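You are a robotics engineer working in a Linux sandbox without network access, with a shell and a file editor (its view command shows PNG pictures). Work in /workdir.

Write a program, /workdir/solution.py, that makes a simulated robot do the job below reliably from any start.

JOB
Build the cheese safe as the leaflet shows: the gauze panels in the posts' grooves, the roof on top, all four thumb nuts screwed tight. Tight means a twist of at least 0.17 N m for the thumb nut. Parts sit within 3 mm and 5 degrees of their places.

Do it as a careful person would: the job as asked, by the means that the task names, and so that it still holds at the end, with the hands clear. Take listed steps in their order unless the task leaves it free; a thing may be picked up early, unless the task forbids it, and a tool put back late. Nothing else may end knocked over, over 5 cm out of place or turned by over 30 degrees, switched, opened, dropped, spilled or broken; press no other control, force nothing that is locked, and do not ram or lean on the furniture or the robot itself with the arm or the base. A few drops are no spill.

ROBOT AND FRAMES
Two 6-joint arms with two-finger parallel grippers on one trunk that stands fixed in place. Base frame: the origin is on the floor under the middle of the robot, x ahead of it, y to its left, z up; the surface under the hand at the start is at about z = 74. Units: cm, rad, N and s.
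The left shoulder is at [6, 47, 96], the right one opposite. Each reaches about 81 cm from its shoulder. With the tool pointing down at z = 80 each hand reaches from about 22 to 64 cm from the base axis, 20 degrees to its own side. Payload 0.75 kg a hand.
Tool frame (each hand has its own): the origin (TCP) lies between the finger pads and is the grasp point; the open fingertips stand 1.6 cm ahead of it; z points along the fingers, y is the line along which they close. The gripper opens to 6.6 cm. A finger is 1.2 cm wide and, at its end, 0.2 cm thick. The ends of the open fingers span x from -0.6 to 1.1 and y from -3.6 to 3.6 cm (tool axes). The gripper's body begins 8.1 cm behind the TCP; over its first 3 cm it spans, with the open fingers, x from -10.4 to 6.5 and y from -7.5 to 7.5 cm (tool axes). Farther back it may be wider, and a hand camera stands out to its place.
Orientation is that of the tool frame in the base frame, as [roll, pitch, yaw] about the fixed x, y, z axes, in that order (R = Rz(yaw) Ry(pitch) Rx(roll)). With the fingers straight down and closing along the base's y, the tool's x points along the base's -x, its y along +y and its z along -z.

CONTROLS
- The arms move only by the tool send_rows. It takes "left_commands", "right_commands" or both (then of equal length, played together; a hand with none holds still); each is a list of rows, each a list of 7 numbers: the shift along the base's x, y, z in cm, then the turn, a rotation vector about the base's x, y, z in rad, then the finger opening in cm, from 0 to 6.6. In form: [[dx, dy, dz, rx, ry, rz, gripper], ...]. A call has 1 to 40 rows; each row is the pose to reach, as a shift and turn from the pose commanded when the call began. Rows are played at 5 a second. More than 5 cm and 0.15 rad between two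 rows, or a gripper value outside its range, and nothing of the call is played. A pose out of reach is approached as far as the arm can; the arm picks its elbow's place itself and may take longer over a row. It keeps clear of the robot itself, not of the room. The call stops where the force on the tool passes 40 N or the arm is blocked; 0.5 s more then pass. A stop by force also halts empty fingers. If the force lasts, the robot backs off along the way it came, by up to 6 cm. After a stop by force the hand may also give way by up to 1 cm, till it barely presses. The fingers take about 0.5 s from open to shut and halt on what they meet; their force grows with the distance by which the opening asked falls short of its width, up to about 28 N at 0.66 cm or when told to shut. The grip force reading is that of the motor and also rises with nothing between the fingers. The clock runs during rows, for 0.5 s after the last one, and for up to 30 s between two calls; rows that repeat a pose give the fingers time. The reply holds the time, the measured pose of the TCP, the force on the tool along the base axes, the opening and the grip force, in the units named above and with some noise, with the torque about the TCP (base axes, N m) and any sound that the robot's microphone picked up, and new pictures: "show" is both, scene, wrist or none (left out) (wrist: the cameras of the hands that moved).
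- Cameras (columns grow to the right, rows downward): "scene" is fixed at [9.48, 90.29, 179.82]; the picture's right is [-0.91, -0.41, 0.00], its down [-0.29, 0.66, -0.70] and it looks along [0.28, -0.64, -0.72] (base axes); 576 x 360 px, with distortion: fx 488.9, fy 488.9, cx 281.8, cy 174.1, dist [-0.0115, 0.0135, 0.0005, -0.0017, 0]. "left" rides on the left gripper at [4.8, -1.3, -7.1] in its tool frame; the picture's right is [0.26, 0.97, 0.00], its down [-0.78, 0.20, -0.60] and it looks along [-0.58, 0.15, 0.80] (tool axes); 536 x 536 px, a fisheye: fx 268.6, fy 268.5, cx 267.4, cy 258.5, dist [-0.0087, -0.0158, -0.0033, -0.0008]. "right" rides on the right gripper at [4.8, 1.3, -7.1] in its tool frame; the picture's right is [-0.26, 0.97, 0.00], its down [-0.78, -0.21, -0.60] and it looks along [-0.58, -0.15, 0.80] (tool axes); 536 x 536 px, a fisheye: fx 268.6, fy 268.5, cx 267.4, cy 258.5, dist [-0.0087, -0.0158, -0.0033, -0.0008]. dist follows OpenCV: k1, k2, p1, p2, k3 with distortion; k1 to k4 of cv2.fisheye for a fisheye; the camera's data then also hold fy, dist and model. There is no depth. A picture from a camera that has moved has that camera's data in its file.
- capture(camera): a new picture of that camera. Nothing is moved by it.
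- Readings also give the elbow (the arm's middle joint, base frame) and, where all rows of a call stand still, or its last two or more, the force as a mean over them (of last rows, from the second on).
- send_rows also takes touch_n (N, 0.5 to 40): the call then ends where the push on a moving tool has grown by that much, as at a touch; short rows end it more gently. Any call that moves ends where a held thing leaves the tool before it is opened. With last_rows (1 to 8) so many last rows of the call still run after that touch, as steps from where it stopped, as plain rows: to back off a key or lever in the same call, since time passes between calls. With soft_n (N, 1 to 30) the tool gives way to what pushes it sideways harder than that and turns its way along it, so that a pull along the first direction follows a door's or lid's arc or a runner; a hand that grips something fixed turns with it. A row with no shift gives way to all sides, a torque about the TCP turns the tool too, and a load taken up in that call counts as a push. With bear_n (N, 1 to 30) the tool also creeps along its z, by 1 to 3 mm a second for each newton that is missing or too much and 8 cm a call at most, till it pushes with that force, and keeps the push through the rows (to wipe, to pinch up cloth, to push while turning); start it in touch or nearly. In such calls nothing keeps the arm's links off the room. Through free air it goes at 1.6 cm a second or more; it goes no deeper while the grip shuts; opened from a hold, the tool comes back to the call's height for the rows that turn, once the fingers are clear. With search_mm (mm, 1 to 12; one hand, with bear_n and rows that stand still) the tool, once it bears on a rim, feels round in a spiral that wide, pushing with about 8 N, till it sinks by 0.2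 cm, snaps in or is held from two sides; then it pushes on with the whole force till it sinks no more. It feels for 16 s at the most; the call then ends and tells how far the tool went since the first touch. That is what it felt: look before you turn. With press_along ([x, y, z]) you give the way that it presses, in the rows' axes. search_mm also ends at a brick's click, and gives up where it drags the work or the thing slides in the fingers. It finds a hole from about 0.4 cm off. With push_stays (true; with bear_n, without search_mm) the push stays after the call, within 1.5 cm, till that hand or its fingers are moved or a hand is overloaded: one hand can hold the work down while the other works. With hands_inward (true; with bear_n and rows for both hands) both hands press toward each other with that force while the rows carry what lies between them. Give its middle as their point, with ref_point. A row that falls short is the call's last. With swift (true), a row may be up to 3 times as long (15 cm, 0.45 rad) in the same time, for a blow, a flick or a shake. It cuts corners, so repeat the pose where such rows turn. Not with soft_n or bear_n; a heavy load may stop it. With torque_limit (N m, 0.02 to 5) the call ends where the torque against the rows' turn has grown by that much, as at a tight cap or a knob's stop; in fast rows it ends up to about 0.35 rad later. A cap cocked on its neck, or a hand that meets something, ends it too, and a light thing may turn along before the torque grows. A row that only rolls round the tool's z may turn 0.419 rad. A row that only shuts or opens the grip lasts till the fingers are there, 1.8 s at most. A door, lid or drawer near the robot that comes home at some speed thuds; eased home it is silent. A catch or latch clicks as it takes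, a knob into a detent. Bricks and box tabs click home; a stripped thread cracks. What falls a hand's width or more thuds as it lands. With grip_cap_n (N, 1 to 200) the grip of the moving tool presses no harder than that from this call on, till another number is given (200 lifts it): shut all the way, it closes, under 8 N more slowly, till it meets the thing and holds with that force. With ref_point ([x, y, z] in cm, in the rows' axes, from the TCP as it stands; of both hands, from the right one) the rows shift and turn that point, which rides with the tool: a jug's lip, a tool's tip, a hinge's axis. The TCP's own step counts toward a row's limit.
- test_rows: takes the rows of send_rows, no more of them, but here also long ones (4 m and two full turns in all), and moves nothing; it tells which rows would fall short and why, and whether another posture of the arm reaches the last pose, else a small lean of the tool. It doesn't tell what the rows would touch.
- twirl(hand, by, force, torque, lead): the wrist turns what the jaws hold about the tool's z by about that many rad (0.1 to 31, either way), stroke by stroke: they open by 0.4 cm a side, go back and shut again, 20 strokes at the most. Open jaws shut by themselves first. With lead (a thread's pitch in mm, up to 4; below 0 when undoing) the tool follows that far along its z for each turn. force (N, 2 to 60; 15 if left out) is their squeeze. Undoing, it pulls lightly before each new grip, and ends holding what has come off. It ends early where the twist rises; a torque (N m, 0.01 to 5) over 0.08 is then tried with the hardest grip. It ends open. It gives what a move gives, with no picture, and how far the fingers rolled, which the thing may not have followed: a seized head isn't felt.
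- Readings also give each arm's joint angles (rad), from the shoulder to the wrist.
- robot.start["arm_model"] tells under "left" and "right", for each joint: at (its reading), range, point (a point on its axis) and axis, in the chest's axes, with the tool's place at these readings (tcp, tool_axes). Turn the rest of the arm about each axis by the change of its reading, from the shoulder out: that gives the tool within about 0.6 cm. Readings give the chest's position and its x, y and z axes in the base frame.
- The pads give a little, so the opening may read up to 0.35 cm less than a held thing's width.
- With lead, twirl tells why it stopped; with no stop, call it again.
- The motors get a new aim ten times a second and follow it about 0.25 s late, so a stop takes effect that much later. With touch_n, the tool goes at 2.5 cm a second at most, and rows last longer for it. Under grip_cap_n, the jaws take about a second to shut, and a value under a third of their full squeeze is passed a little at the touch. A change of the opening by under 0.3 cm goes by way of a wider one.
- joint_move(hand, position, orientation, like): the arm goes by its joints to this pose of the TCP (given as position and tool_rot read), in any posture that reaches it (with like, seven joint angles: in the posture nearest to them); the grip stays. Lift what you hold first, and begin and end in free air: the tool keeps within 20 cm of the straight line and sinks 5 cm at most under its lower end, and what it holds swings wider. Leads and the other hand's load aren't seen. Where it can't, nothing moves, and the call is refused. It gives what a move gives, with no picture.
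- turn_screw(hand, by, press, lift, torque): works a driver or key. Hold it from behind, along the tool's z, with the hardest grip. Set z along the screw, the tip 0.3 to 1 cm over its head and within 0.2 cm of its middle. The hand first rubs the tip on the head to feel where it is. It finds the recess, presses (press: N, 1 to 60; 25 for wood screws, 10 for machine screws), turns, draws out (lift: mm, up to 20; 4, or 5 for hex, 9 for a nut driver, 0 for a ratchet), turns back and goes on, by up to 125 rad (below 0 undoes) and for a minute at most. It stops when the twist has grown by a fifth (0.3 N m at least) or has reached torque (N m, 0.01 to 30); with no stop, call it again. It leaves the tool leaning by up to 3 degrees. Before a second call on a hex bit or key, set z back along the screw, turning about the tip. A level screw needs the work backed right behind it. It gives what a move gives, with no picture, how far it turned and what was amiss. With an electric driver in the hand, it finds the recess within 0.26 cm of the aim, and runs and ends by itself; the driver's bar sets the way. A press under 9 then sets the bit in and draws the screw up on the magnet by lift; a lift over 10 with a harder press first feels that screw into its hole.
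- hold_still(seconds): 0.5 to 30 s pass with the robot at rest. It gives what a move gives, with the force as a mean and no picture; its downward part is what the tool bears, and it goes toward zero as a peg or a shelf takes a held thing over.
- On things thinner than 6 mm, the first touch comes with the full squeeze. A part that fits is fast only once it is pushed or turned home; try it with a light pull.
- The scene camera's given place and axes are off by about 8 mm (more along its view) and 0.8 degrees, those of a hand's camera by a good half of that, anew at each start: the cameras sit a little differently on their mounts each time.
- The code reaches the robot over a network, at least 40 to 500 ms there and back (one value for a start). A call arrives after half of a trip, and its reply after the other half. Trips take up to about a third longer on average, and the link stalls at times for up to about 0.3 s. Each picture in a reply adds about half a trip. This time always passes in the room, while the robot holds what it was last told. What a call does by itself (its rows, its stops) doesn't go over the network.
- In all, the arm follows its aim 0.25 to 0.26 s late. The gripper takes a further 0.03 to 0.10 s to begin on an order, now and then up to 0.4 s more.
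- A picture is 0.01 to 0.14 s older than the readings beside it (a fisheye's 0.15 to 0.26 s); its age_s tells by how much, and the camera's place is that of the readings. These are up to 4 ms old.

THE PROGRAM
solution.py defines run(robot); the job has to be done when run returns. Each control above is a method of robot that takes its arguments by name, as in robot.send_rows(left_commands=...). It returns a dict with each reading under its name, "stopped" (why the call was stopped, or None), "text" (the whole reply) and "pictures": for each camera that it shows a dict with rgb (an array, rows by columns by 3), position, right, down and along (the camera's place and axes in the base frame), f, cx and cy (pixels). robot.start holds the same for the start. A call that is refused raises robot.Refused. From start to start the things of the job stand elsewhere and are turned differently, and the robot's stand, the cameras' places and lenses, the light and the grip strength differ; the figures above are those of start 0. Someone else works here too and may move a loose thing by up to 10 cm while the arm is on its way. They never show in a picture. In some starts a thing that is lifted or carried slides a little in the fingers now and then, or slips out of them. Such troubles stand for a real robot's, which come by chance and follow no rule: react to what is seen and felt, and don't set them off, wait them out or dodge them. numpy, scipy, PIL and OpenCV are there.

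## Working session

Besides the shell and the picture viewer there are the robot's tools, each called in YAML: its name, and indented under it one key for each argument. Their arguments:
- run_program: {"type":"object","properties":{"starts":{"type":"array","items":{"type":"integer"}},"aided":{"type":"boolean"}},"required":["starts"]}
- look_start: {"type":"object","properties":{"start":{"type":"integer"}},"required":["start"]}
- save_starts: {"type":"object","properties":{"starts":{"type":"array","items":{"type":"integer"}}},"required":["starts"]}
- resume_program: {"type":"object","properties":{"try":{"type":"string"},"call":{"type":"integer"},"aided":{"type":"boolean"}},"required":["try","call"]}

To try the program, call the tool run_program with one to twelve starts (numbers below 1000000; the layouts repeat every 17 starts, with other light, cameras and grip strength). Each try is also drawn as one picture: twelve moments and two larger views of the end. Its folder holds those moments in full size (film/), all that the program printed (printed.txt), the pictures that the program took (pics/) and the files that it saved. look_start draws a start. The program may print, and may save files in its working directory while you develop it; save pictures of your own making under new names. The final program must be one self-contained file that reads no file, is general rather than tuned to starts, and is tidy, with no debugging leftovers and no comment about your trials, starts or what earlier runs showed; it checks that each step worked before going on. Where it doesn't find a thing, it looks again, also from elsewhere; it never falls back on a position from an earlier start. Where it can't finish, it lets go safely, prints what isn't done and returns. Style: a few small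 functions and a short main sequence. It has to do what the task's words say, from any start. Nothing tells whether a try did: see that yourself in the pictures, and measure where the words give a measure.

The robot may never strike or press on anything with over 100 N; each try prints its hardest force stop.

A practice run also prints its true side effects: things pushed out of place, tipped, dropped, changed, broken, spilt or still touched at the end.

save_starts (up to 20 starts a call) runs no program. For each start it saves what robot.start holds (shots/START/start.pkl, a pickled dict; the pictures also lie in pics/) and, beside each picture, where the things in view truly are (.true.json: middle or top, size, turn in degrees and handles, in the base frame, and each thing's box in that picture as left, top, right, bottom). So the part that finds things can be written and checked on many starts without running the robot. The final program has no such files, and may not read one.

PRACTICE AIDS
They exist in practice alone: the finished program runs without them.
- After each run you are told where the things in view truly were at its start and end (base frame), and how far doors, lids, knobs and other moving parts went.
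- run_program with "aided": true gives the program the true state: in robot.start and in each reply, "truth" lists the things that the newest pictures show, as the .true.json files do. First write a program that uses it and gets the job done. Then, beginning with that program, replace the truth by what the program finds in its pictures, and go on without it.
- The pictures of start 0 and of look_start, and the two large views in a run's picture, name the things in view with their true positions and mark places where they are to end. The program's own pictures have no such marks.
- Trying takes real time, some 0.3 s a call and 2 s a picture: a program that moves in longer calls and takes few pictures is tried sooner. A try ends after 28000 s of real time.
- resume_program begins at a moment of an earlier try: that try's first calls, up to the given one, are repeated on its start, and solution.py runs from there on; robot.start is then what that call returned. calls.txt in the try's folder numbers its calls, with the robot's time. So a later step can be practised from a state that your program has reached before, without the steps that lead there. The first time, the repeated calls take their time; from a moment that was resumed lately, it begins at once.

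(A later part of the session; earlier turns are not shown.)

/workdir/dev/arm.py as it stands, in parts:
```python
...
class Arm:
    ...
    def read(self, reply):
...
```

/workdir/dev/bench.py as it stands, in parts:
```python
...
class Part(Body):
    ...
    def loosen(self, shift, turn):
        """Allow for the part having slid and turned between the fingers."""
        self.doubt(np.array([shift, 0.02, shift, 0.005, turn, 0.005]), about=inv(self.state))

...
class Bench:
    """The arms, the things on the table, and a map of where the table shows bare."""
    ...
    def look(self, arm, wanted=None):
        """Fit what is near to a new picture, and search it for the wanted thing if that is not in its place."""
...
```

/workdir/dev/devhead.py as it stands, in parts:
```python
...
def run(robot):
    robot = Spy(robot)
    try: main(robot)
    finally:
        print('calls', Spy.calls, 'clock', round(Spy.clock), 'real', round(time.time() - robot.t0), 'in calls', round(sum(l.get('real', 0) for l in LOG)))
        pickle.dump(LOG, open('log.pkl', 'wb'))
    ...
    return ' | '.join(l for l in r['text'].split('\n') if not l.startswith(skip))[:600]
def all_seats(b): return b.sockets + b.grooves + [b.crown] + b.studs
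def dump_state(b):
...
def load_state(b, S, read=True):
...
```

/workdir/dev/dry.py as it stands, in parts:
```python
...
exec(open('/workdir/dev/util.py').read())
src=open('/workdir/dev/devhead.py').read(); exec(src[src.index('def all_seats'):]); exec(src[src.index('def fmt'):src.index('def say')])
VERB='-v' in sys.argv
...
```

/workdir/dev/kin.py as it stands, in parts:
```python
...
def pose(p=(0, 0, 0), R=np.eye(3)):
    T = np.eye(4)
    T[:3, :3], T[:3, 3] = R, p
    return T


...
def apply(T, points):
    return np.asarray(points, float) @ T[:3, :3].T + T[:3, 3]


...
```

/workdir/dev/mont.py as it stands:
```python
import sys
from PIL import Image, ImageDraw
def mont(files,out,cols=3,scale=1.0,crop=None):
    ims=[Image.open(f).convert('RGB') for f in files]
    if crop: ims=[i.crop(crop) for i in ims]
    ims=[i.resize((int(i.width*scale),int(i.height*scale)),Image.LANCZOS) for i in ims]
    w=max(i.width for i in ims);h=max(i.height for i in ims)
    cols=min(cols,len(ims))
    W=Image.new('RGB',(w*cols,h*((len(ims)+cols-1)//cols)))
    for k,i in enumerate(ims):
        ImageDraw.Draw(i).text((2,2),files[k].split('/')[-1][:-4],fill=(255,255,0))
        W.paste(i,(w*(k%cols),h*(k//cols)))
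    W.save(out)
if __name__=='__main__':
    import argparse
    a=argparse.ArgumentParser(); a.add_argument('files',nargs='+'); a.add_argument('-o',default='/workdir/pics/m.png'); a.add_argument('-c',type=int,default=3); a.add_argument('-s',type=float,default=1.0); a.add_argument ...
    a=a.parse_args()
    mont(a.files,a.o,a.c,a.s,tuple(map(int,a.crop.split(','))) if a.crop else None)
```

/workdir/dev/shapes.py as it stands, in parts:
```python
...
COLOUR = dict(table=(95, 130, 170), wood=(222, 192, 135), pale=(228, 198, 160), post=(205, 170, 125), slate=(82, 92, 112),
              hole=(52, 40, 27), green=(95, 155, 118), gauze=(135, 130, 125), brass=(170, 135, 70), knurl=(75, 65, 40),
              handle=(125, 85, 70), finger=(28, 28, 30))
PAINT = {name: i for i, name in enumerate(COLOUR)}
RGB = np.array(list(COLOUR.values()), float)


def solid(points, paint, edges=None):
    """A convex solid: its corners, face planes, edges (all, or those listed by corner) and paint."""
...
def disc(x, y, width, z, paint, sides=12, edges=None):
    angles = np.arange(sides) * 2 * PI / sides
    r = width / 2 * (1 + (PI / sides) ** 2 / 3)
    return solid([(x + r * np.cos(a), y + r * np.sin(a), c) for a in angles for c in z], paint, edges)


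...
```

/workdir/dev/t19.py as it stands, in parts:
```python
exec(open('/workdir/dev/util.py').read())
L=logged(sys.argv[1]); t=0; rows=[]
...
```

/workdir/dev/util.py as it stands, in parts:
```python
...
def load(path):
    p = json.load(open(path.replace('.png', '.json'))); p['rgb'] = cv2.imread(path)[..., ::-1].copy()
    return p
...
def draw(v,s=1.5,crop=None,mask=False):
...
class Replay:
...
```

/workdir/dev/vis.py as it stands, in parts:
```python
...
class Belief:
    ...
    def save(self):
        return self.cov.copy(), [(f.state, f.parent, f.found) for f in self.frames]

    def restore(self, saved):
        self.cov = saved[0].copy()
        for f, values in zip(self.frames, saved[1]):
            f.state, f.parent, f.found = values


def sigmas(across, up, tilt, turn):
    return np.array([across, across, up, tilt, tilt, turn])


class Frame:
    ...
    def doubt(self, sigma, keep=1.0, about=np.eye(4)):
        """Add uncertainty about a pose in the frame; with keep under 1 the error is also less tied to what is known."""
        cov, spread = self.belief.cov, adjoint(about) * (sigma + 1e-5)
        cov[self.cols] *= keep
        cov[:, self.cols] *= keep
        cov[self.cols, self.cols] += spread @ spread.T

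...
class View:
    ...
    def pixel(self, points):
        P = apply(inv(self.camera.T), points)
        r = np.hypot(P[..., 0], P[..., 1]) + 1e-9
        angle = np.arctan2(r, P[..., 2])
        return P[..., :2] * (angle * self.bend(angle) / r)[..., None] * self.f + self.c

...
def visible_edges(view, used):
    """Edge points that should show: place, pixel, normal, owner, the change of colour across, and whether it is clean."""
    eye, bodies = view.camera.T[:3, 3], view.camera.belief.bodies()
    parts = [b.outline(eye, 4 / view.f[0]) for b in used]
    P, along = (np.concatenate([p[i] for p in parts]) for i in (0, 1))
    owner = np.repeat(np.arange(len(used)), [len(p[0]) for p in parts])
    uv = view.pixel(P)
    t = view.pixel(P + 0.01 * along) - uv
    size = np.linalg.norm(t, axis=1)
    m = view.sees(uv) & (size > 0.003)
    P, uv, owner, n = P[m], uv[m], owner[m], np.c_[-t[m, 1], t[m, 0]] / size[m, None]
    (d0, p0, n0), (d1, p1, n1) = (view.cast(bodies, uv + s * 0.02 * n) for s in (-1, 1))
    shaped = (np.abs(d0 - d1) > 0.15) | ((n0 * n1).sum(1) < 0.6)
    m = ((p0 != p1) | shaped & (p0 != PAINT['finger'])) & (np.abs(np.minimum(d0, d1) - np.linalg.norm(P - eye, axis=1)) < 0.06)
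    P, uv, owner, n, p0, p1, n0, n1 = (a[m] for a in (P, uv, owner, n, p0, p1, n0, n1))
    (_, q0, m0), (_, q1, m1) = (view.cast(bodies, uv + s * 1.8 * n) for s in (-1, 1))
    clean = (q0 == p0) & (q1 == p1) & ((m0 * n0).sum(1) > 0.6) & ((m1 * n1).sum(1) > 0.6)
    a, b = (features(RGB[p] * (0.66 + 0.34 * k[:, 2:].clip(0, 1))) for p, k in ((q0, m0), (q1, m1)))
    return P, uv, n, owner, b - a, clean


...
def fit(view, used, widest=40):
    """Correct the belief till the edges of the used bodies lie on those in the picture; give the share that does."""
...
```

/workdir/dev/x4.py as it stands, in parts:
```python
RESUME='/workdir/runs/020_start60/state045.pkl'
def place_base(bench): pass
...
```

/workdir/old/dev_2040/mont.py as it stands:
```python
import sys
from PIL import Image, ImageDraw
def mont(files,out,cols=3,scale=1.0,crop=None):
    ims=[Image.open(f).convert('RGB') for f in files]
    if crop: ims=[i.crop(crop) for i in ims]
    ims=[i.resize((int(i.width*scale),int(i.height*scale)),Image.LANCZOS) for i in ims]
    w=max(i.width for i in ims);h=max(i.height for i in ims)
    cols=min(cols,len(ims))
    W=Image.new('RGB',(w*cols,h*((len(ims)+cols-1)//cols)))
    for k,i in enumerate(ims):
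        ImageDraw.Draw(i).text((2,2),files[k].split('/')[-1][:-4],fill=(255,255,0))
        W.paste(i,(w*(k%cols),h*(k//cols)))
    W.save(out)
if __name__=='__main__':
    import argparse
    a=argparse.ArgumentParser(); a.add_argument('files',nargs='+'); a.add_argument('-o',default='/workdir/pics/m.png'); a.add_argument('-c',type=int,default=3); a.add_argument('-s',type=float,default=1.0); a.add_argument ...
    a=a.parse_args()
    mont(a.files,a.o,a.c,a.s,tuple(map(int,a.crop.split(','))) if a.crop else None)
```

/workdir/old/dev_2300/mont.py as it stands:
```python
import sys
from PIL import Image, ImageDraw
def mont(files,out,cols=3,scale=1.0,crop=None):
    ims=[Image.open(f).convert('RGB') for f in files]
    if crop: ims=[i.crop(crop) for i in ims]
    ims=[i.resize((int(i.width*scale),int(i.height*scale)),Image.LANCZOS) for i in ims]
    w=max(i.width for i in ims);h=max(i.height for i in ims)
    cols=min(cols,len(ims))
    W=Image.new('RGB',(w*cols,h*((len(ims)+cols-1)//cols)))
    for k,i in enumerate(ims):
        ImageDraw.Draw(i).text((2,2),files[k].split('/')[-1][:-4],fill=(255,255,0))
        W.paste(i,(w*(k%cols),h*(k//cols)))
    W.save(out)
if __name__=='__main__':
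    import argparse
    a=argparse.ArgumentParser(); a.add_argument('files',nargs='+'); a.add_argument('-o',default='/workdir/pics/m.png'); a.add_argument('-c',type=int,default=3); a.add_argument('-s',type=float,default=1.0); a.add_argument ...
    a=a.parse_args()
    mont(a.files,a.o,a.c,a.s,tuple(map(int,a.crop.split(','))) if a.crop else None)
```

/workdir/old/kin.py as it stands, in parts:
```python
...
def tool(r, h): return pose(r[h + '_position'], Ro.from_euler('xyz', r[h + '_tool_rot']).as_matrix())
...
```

```bash
cd /workdir
tail -3 runs/022_start60/calls.txt; head -3 runs/022_start60/calls.txt; python3 dev/mont.py runs/022_start60/v106.jpg runs/022_start60/v097.jpg runs/022_start60/v110.jpg runs/022_start60/v041.jpg -c 2; grep -E '^c(106|97|110|41) ' runs/022_start60/trace.txt | cut -c1-250
```

```text
179 644.2 s send_rows
180 647.0 s send_rows
181 650.5 s send_rows
1 4.1 s send_rows
2 7.0 s send_rows
3 13.2 s send_rows
c41 t333   view r fing 0.99 (base:0.65/217 post:0.56/75 post:0.64/55 post:0.61/70 post:0.41/102 panel:0.48/86 panel:0.64/177) (post holder:0.92/13) (panel:0.56/169) LOST()
c41 t333 good [-0.06 0.04 7.30|1 -0 4] lean 0.4 [[8.6, 0.09], [-8.57, 0.07]] ['0.61', '0.64'] ([([38.1, 23.2, 88.1], 6.0, 0)], [([46.6, 24.1, 81.1], -173.0, 0), ([29.6, 22.4, 81.1], -84.0, 1)])
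c97 t524   view r fing 0.78 (base:0.51/122 post:0.73/37 post:0.00/6 post:0.10/72 panel:0.68/95 roof:0.97/273) LOST() LOST() LOST(nut:0.43/76)
c97 t524 at nut [0.01 0.19 1.57|-2 0 -3] 1.58 in hand [-0.12 -0.22  2.05] lean 30 2.22 [2.5, 3.2, 5.3]
c106 t552   view l fing 0.76 (roof:0.97/65) (post holder:0.81/205) (panel holder:1.00/82) LOST(nut:0.13/71)
c106 t552 at nut [-0.04 -0.10 1.63|3 -3 -5] 1.64 in hand [-0.02  0.03  1.9 ] lean 0 2.21 [3.5, -2.6, 5.2]
c110 t563   view l fing 0.90 (base:0.60/96 post:0.19/16 post:0.04/25 post:0.00/10 roof:0.75/239 nut:0.49/43 nut:0.44/63) (post holder:0.97/136) (panel holder:0.95/109)
c110 t563 placed [-0.09 0.01 0.00|-0 -0 0] 0.44 63
c110 t563 STATE 110
c110 t563 route nut 27.88 right lean 30.00 [35.96 10.85 86.78] False
```

View /workdir/pics/m.png

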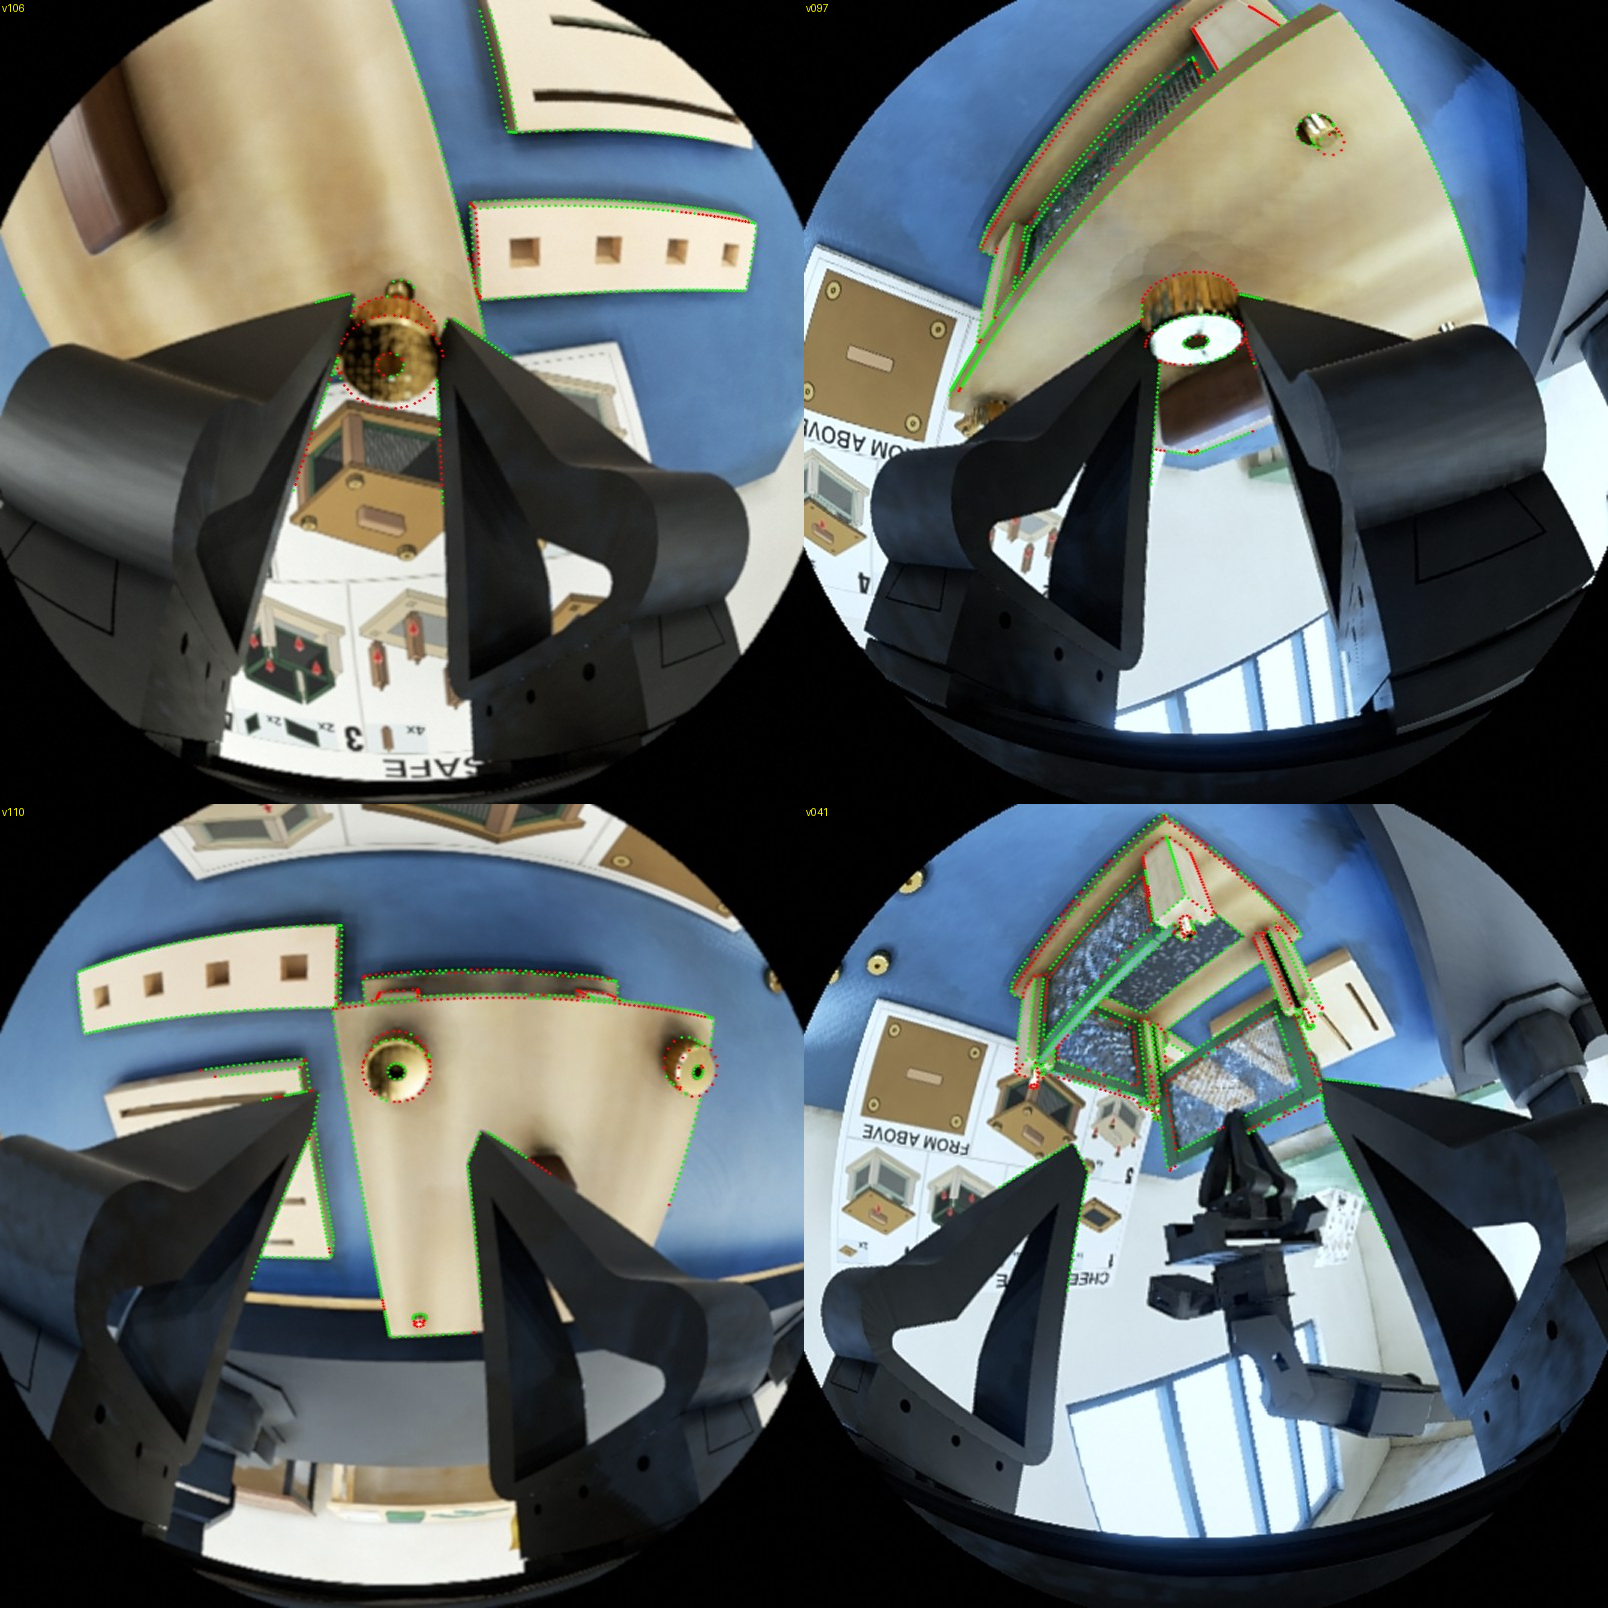

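```bash
cd /workdir; cat > dev/t20.py <<'E'
# offline: refit logged looks with other nut models
exec(open('/workdir/dev/util.py').read())
src=open('/workdir/dev/devhead.py').read(); exec(src[src.index('def all_seats'):])
def looks(run):
    log=pickle.load(open(f'/workdir/runs/{run}/log.pkl','rb')); last=None
    for l in log:
        if l['kind']=='call': last=l['reply']
        if l['kind']=='before': yield l,last
def setup(l,reply):
    b=Bench(Replay(reply)); load_state(b,l['state'],False); arm=b.arms[l['h']=='right']
    for a in b.arms: a.reply=dict(reply)
    return b,arm
if __name__=='__main__' and 't20' in sys.argv[0]:
    cases=[(l,r) for run in ('020_start60','022_start60') for l,r in looks(run) if l['call']>(97 if run[2]=='0' else 72)]
    for d,h,hole,kn in eval(sys.argv[1]):
        RGB[PAINT['knurl']]=kn
        NUT=[disc(0,0,d,(0,h),'knurl',16),disc(0,0,d-.05,(.6,h+.005),'brass',16,()),disc(0,0,hole,(.6,h+.01),'hole')]
        res={'hand':[],'table':[],'roof':[]}
        for l,r in cases:
            b,arm=setup(l,r)
            for n in b.nuts: n.score=n.count=0
            b.look(arm)
            for n in b.nuts:
                if n.count>30: res['hand' if n is arm.held else 'table' if n.parent is None else 'roof'].append(n.score)
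        print(d,h,hole,kn,{k:(len(v),np.round(np.percentile(v,(10,50,90)),2).tolist()) for k,v in res.items()},flush=True)
E
(python3 dev/t20.py "[(d,1.2,.62,(75,65,40)) for d in (2.45,2.35,2.3)]" & python3 dev/t20.py "[(d,1.2,.62,(75,65,40)) for d in (2.25,2.2,2.15)]"; wait)
```

```text
2.45 1.2 0.62 (75, 65, 40) {'hand': (20, [0.13, 0.3, 0.36]), 'table': (9, [0.45, 0.5, 0.54]), 'roof': (24, [0.14, 0.39, 0.51])}
2.25 1.2 0.62 (75, 65, 40) {'hand': (20, [0.15, 0.42, 0.59]), 'table': (9, [0.39, 0.59, 0.61]), 'roof': (24, [0.17, 0.33, 0.41])}
2.35 1.2 0.62 (75, 65, 40) {'hand': (20, [0.16, 0.32, 0.47]), 'table': (9, [0.5, 0.61, 0.71]), 'roof': (24, [0.17, 0.35, 0.47])}
2.2 1.2 0.62 (75, 65, 40) {'hand': (20, [0.17, 0.42, 0.58]), 'table': (9, [0.39, 0.47, 0.51]), 'roof': (24, [0.15, 0.31, 0.41])}
2.3 1.2 0.62 (75, 65, 40) {'hand': (20, [0.2, 0.34, 0.58]), 'table': (9, [0.53, 0.66, 0.7]), 'roof': (24, [0.18, 0.34, 0.4])}
2.15 1.2 0.62 (75, 65, 40) {'hand': (20, [0.2, 0.43, 0.53]), 'table': (9, [0.29, 0.34, 0.38]), 'roof': (24, [0.16, 0.31, 0.43])}
```

```bash
cd /workdir; cat > dev/t21.py <<'E'
exec(open('/workdir/dev/t20.py').read().split("if __name__")[0])
d,h,hole=2.3,1.2,.62
NUT=[disc(0,0,d,(0,h),'knurl',16),disc(0,0,d-.05,(.6,h+.005),'brass',16,()),disc(0,0,hole,(.6,h+.01),'hole')]
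ims=[]
for l,r in looks('022_start60'):
    if l['call'] in (74,78,81,83,87,91,97,102,106,110,116,125):
        b,arm=setup(l,r); n=arm.held or min(b.nuts,key=lambda n:np.linalg.norm((n.T-arm.tool.T)[:3,3]))
        v,_=b.look(arm); u=v.pixel(apply(n.T,(0,0,.6))); c=np.int32([u[0]-48,u[1]-48,u[0]+48,u[1]+48])
        ims.append(draw(v,4,c)); print(l['call'],round(n.score,2),n.count,end=' | ')
save(ims,4)
E
python3 dev/t21.py
```

```text
Traceback (most recent call last):
  File "/workdir/dev/t21.py", line 9, in <module>
    ims.append(draw(v,4,c)); print(l['call'],round(n.score,2),n.count,end=' | ')
               ~~~~^^^^^^^
  File "<string>", line 24, in draw
ValueError: The truth value of an array with more than one element is ambiguous. Use a.any() or a.all()
```

View /workdir/pics/m.png

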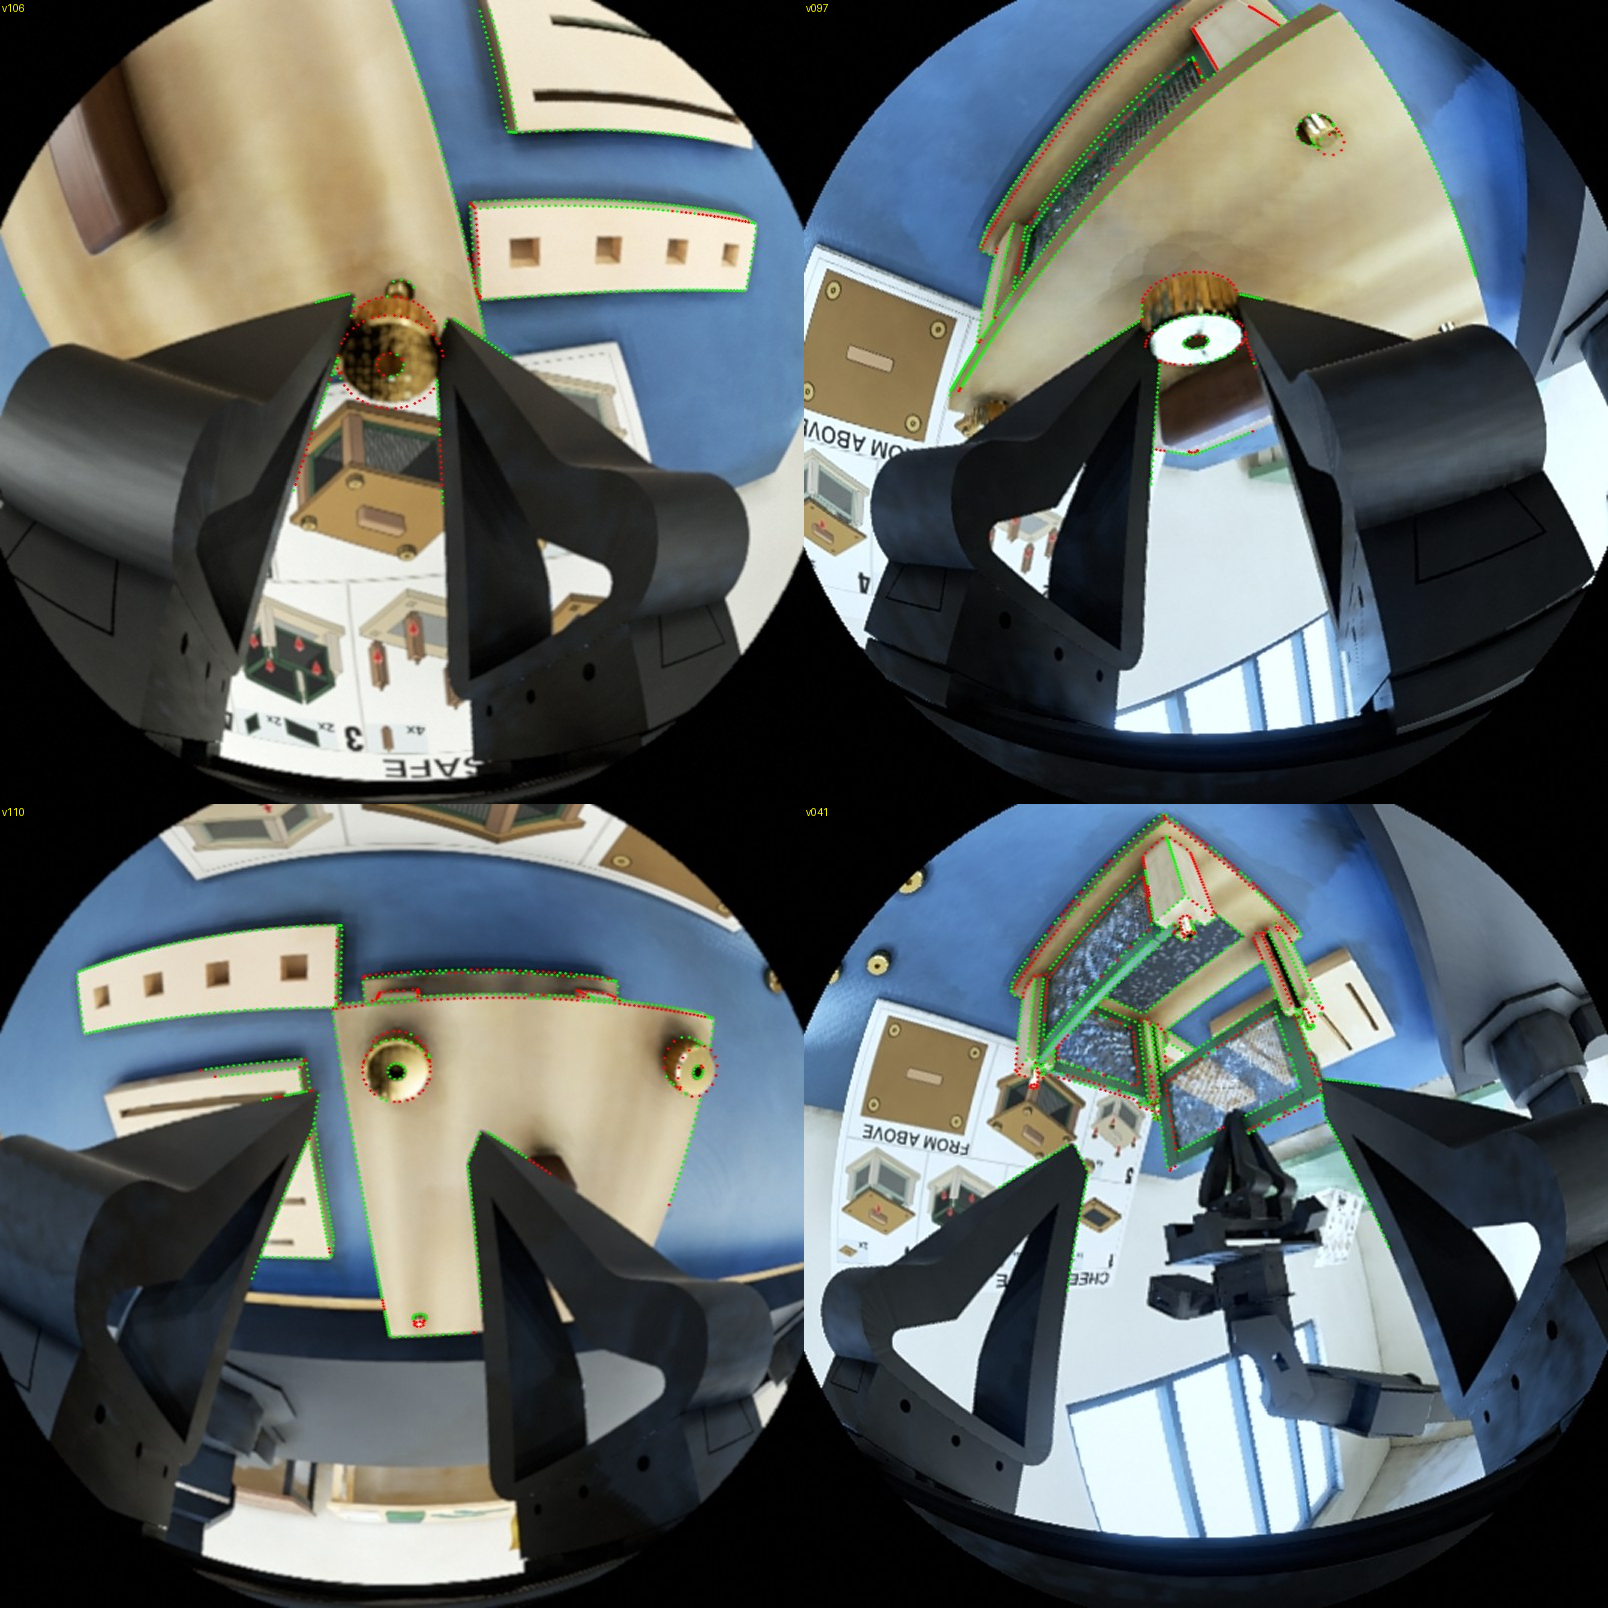

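```bash
cd /workdir; sed -i 's/draw(v,4,c)/draw(v,3.5,list(c))/' dev/t21.py; python3 dev/t21.py
```

```text
74 0.7 64 | 78 0.57 80 | 81 0.32 68 | 83 0.34 68 | 87 0.21 97 | 91 0.3 60 | 97 0.55 85 | 102 0.38 61 | 106 0.32 88 | 110 0.38 61 | 116 0.57 82 | 125 0.18 83 | 
```

View /workdir/pics/m.png

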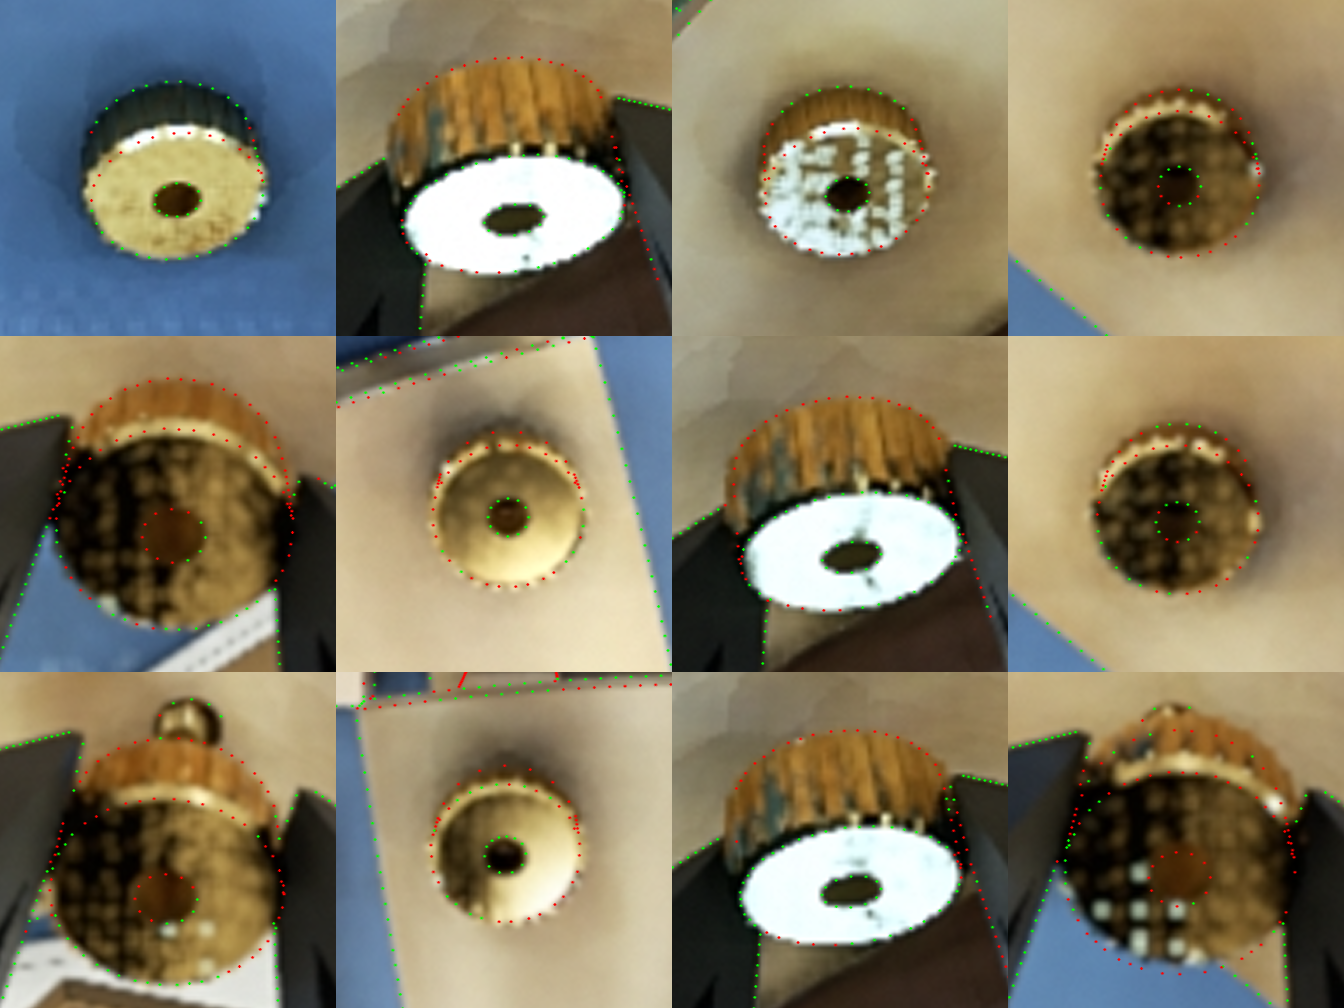

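```bash
cd /workdir; python3 - <<'E'
p='dev/vis.py'; s=open(p).read()
s=s.replace("    return P, uv, n, owner, b - a, clean\n","    mirrors = np.isin(q0, MIRRORS) | np.isin(q1, MIRRORS)\n    return P, uv, n, owner, np.where(mirrors[:, None] & (q0 != q1)[:, None], (0.21, 0, 0), b - a), clean\n")
open(p,'w').write(s)
p='dev/shapes.py'; s=open(p).read()
s=s.replace("RGB = np.array(list(COLOUR.values()), float)\n","RGB = np.array(list(COLOUR.values()), float)\nMIRRORS = [PAINT['brass'], PAINT['knurl']]\n")
open(p,'w').write(s)
E
cat > dev/t22.py <<'E'
exec(open('/workdir/dev/t20.py').read().split("if __name__")[0])
def ring(w,z,n=16): return disc(0,0,w,(z,z+1),'knurl',n)[0][::2]
cases=[(l,r) for run in ('020_start60','022_start60') for l,r in looks(run) if l['call']>(97 if run[2]=='0' else 72)][::2]
rng=np.random.default_rng(1)
for d,top,ch,mir in eval(sys.argv[1]):
    MIRRORS=[PAINT[m] for m in mir]
    NUT=[solid(np.r_[ring(d,0),ring(d,1.2-ch),ring(top-.02,1.2)],'knurl'),disc(0,0,top,(1.1,1.205),'brass',16),disc(0,0,.62,(.6,1.21),'hole')]
    res={'hand':[],'table':[],'roof':[]}; conv={'hand':[],'table':[],'roof':[]}; rng=np.random.default_rng(1)
    for l,r in cases:
        b,arm=setup(l,r)
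        for n in b.nuts: n.score=n.count=0
        v,_=b.look(arm)
        for n in b.nuts:
            if n.count>45:
                k='hand' if n is arm.held else 'table' if n.parent is None else 'roof'; res[k].append(n.score)
                S=b.belief.save(); T=n.T
                for j in range(2):
                    b.belief.restore(S)
                    if k=='hand': n.loosen(.4,.05); n.state=pose(rng.normal(size=3)*(.35,0,.35))@n.state
                    else: n.doubt(sigmas(.4,0,0,0)); n.state=n.state@pose(rng.normal(size=3)*(.35,.35,0))
                    fit(v,[n]); conv[k].append(np.linalg.norm((n.T-T)[:3,3]))
                b.belief.restore(S)
    print(d,top,ch,mir,{k:(len(v),np.round(np.percentile(v,(10,50,90)),2).tolist(),np.round(np.percentile(conv[k],(50,90,100)),2).tolist()) for k,v in res.items()},flush=True)
E
(python3 dev/t22.py "[(2.36,2.12,.13,m) for m in ([],['brass'],['brass','knurl'])]" & python3 dev/t22.py "[(2.3,2.1,.1,['brass','knurl']),(2.4,2.16,.12,['brass','knurl']),(2.34,2.2,.1,['brass','knurl'])]"; wait)
```

```text
2.36 2.12 0.13 [] {'hand': (10, [0.17, 0.38, 0.47], [0.21, 0.62, 0.75]), 'table': (8, [0.63, 0.66, 0.79], [0.01, 0.03, 0.04]), 'roof': (7, [0.08, 0.27, 0.46], [0.06, 0.62, 0.92])}
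2.3 2.1 0.1 ['brass', 'knurl'] {'hand': (10, [0.59, 0.62, 0.67], [0.1, 0.52, 0.7]), 'table': (8, [0.55, 0.61, 0.8], [0.01, 0.03, 0.05]), 'roof': (8, [0.32, 0.51, 0.74], [0.11, 0.39, 0.57])}
2.36 2.12 0.13 ['brass'] {'hand': (10, [0.43, 0.57, 0.68], [0.2, 0.53, 1.04]), 'table': (8, [0.66, 0.72, 0.86], [0.01, 0.03, 0.04]), 'roof': (7, [0.22, 0.43, 0.67], [0.1, 0.57, 0.92])}
2.4 2.16 0.12 ['brass', 'knurl'] {'hand': (10, [0.59, 0.72, 0.82], [0.04, 0.26, 0.4]), 'table': (8, [0.7, 0.8, 0.85], [0.01, 0.03, 0.03]), 'roof': (8, [0.27, 0.6, 0.77], [0.06, 0.36, 0.53])}
2.36 2.12 0.13 ['brass', 'knurl'] {'hand': (10, [0.61, 0.67, 0.71], [0.08, 0.24, 0.53]), 'table': (8, [0.66, 0.75, 0.83], [0.01, 0.03, 0.96]), 'roof': (7, [0.31, 0.47, 0.83], [0.07, 0.46, 0.58])}
2.34 2.2 0.1 ['brass', 'knurl'] {'hand': (10, [0.61, 0.78, 0.81], [0.04, 0.14, 0.18]), 'table': (8, [0.77, 0.8, 0.82], [0.01, 0.02, 0.02]), 'roof': (8, [0.36, 0.59, 0.79], [0.07, 0.37, 0.55])}
```

```bash
cd /workdir; (python3 dev/t22.py "[(d,t,c,['brass','knurl']) for d,t,c in ((2.4,2.2,.1),(2.4,2.26,.1),(2.4,2.2,.2))]" & python3 dev/t22.py "[(d,t,c,['brass','knurl']) for d,t,c in ((2.36,2.24,.06),(2.44,2.2,.12),(2.36,2.2,.15))]"; wait)
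```

```text
2.4 2.2 0.1 ['brass', 'knurl'] {'hand': (10, [0.56, 0.74, 0.84], [0.08, 0.2, 0.2]), 'table': (8, [0.77, 0.8, 0.82], [0.01, 0.04, 0.05]), 'roof': (8, [0.33, 0.59, 0.74], [0.06, 0.46, 0.51])}
2.36 2.24 0.06 ['brass', 'knurl'] {'hand': (10, [0.46, 0.72, 0.8], [0.04, 0.19, 0.27]), 'table': (8, [0.79, 0.79, 0.82], [0.01, 0.02, 0.03]), 'roof': (8, [0.36, 0.62, 0.73], [0.06, 0.48, 0.55])}
2.4 2.26 0.1 ['brass', 'knurl'] {'hand': (10, [0.46, 0.74, 0.86], [0.06, 0.26, 0.34]), 'table': (8, [0.78, 0.81, 0.82], [0.01, 0.05, 0.07]), 'roof': (8, [0.37, 0.57, 0.69], [0.05, 0.44, 0.5])}
2.44 2.2 0.12 ['brass', 'knurl'] {'hand': (10, [0.53, 0.77, 0.91], [0.07, 0.15, 0.3]), 'table': (8, [0.68, 0.75, 0.79], [0.02, 0.05, 0.05]), 'roof': (8, [0.34, 0.55, 0.71], [0.08, 0.47, 0.56])}
2.4 2.2 0.2 ['brass', 'knurl'] {'hand': (10, [0.61, 0.79, 0.85], [0.06, 0.2, 0.28]), 'table': (8, [0.78, 0.8, 0.82], [0.01, 0.03, 0.04]), 'roof': (8, [0.32, 0.56, 0.77], [0.07, 0.43, 0.51])}
2.36 2.2 0.15 ['brass', 'knurl'] {'hand': (10, [0.58, 0.78, 0.84], [0.05, 0.18, 0.21]), 'table': (8, [0.77, 0.8, 0.82], [0.01, 0.02, 0.02]), 'roof': (8, [0.36, 0.57, 0.78], [0.07, 0.37, 0.55])}
```

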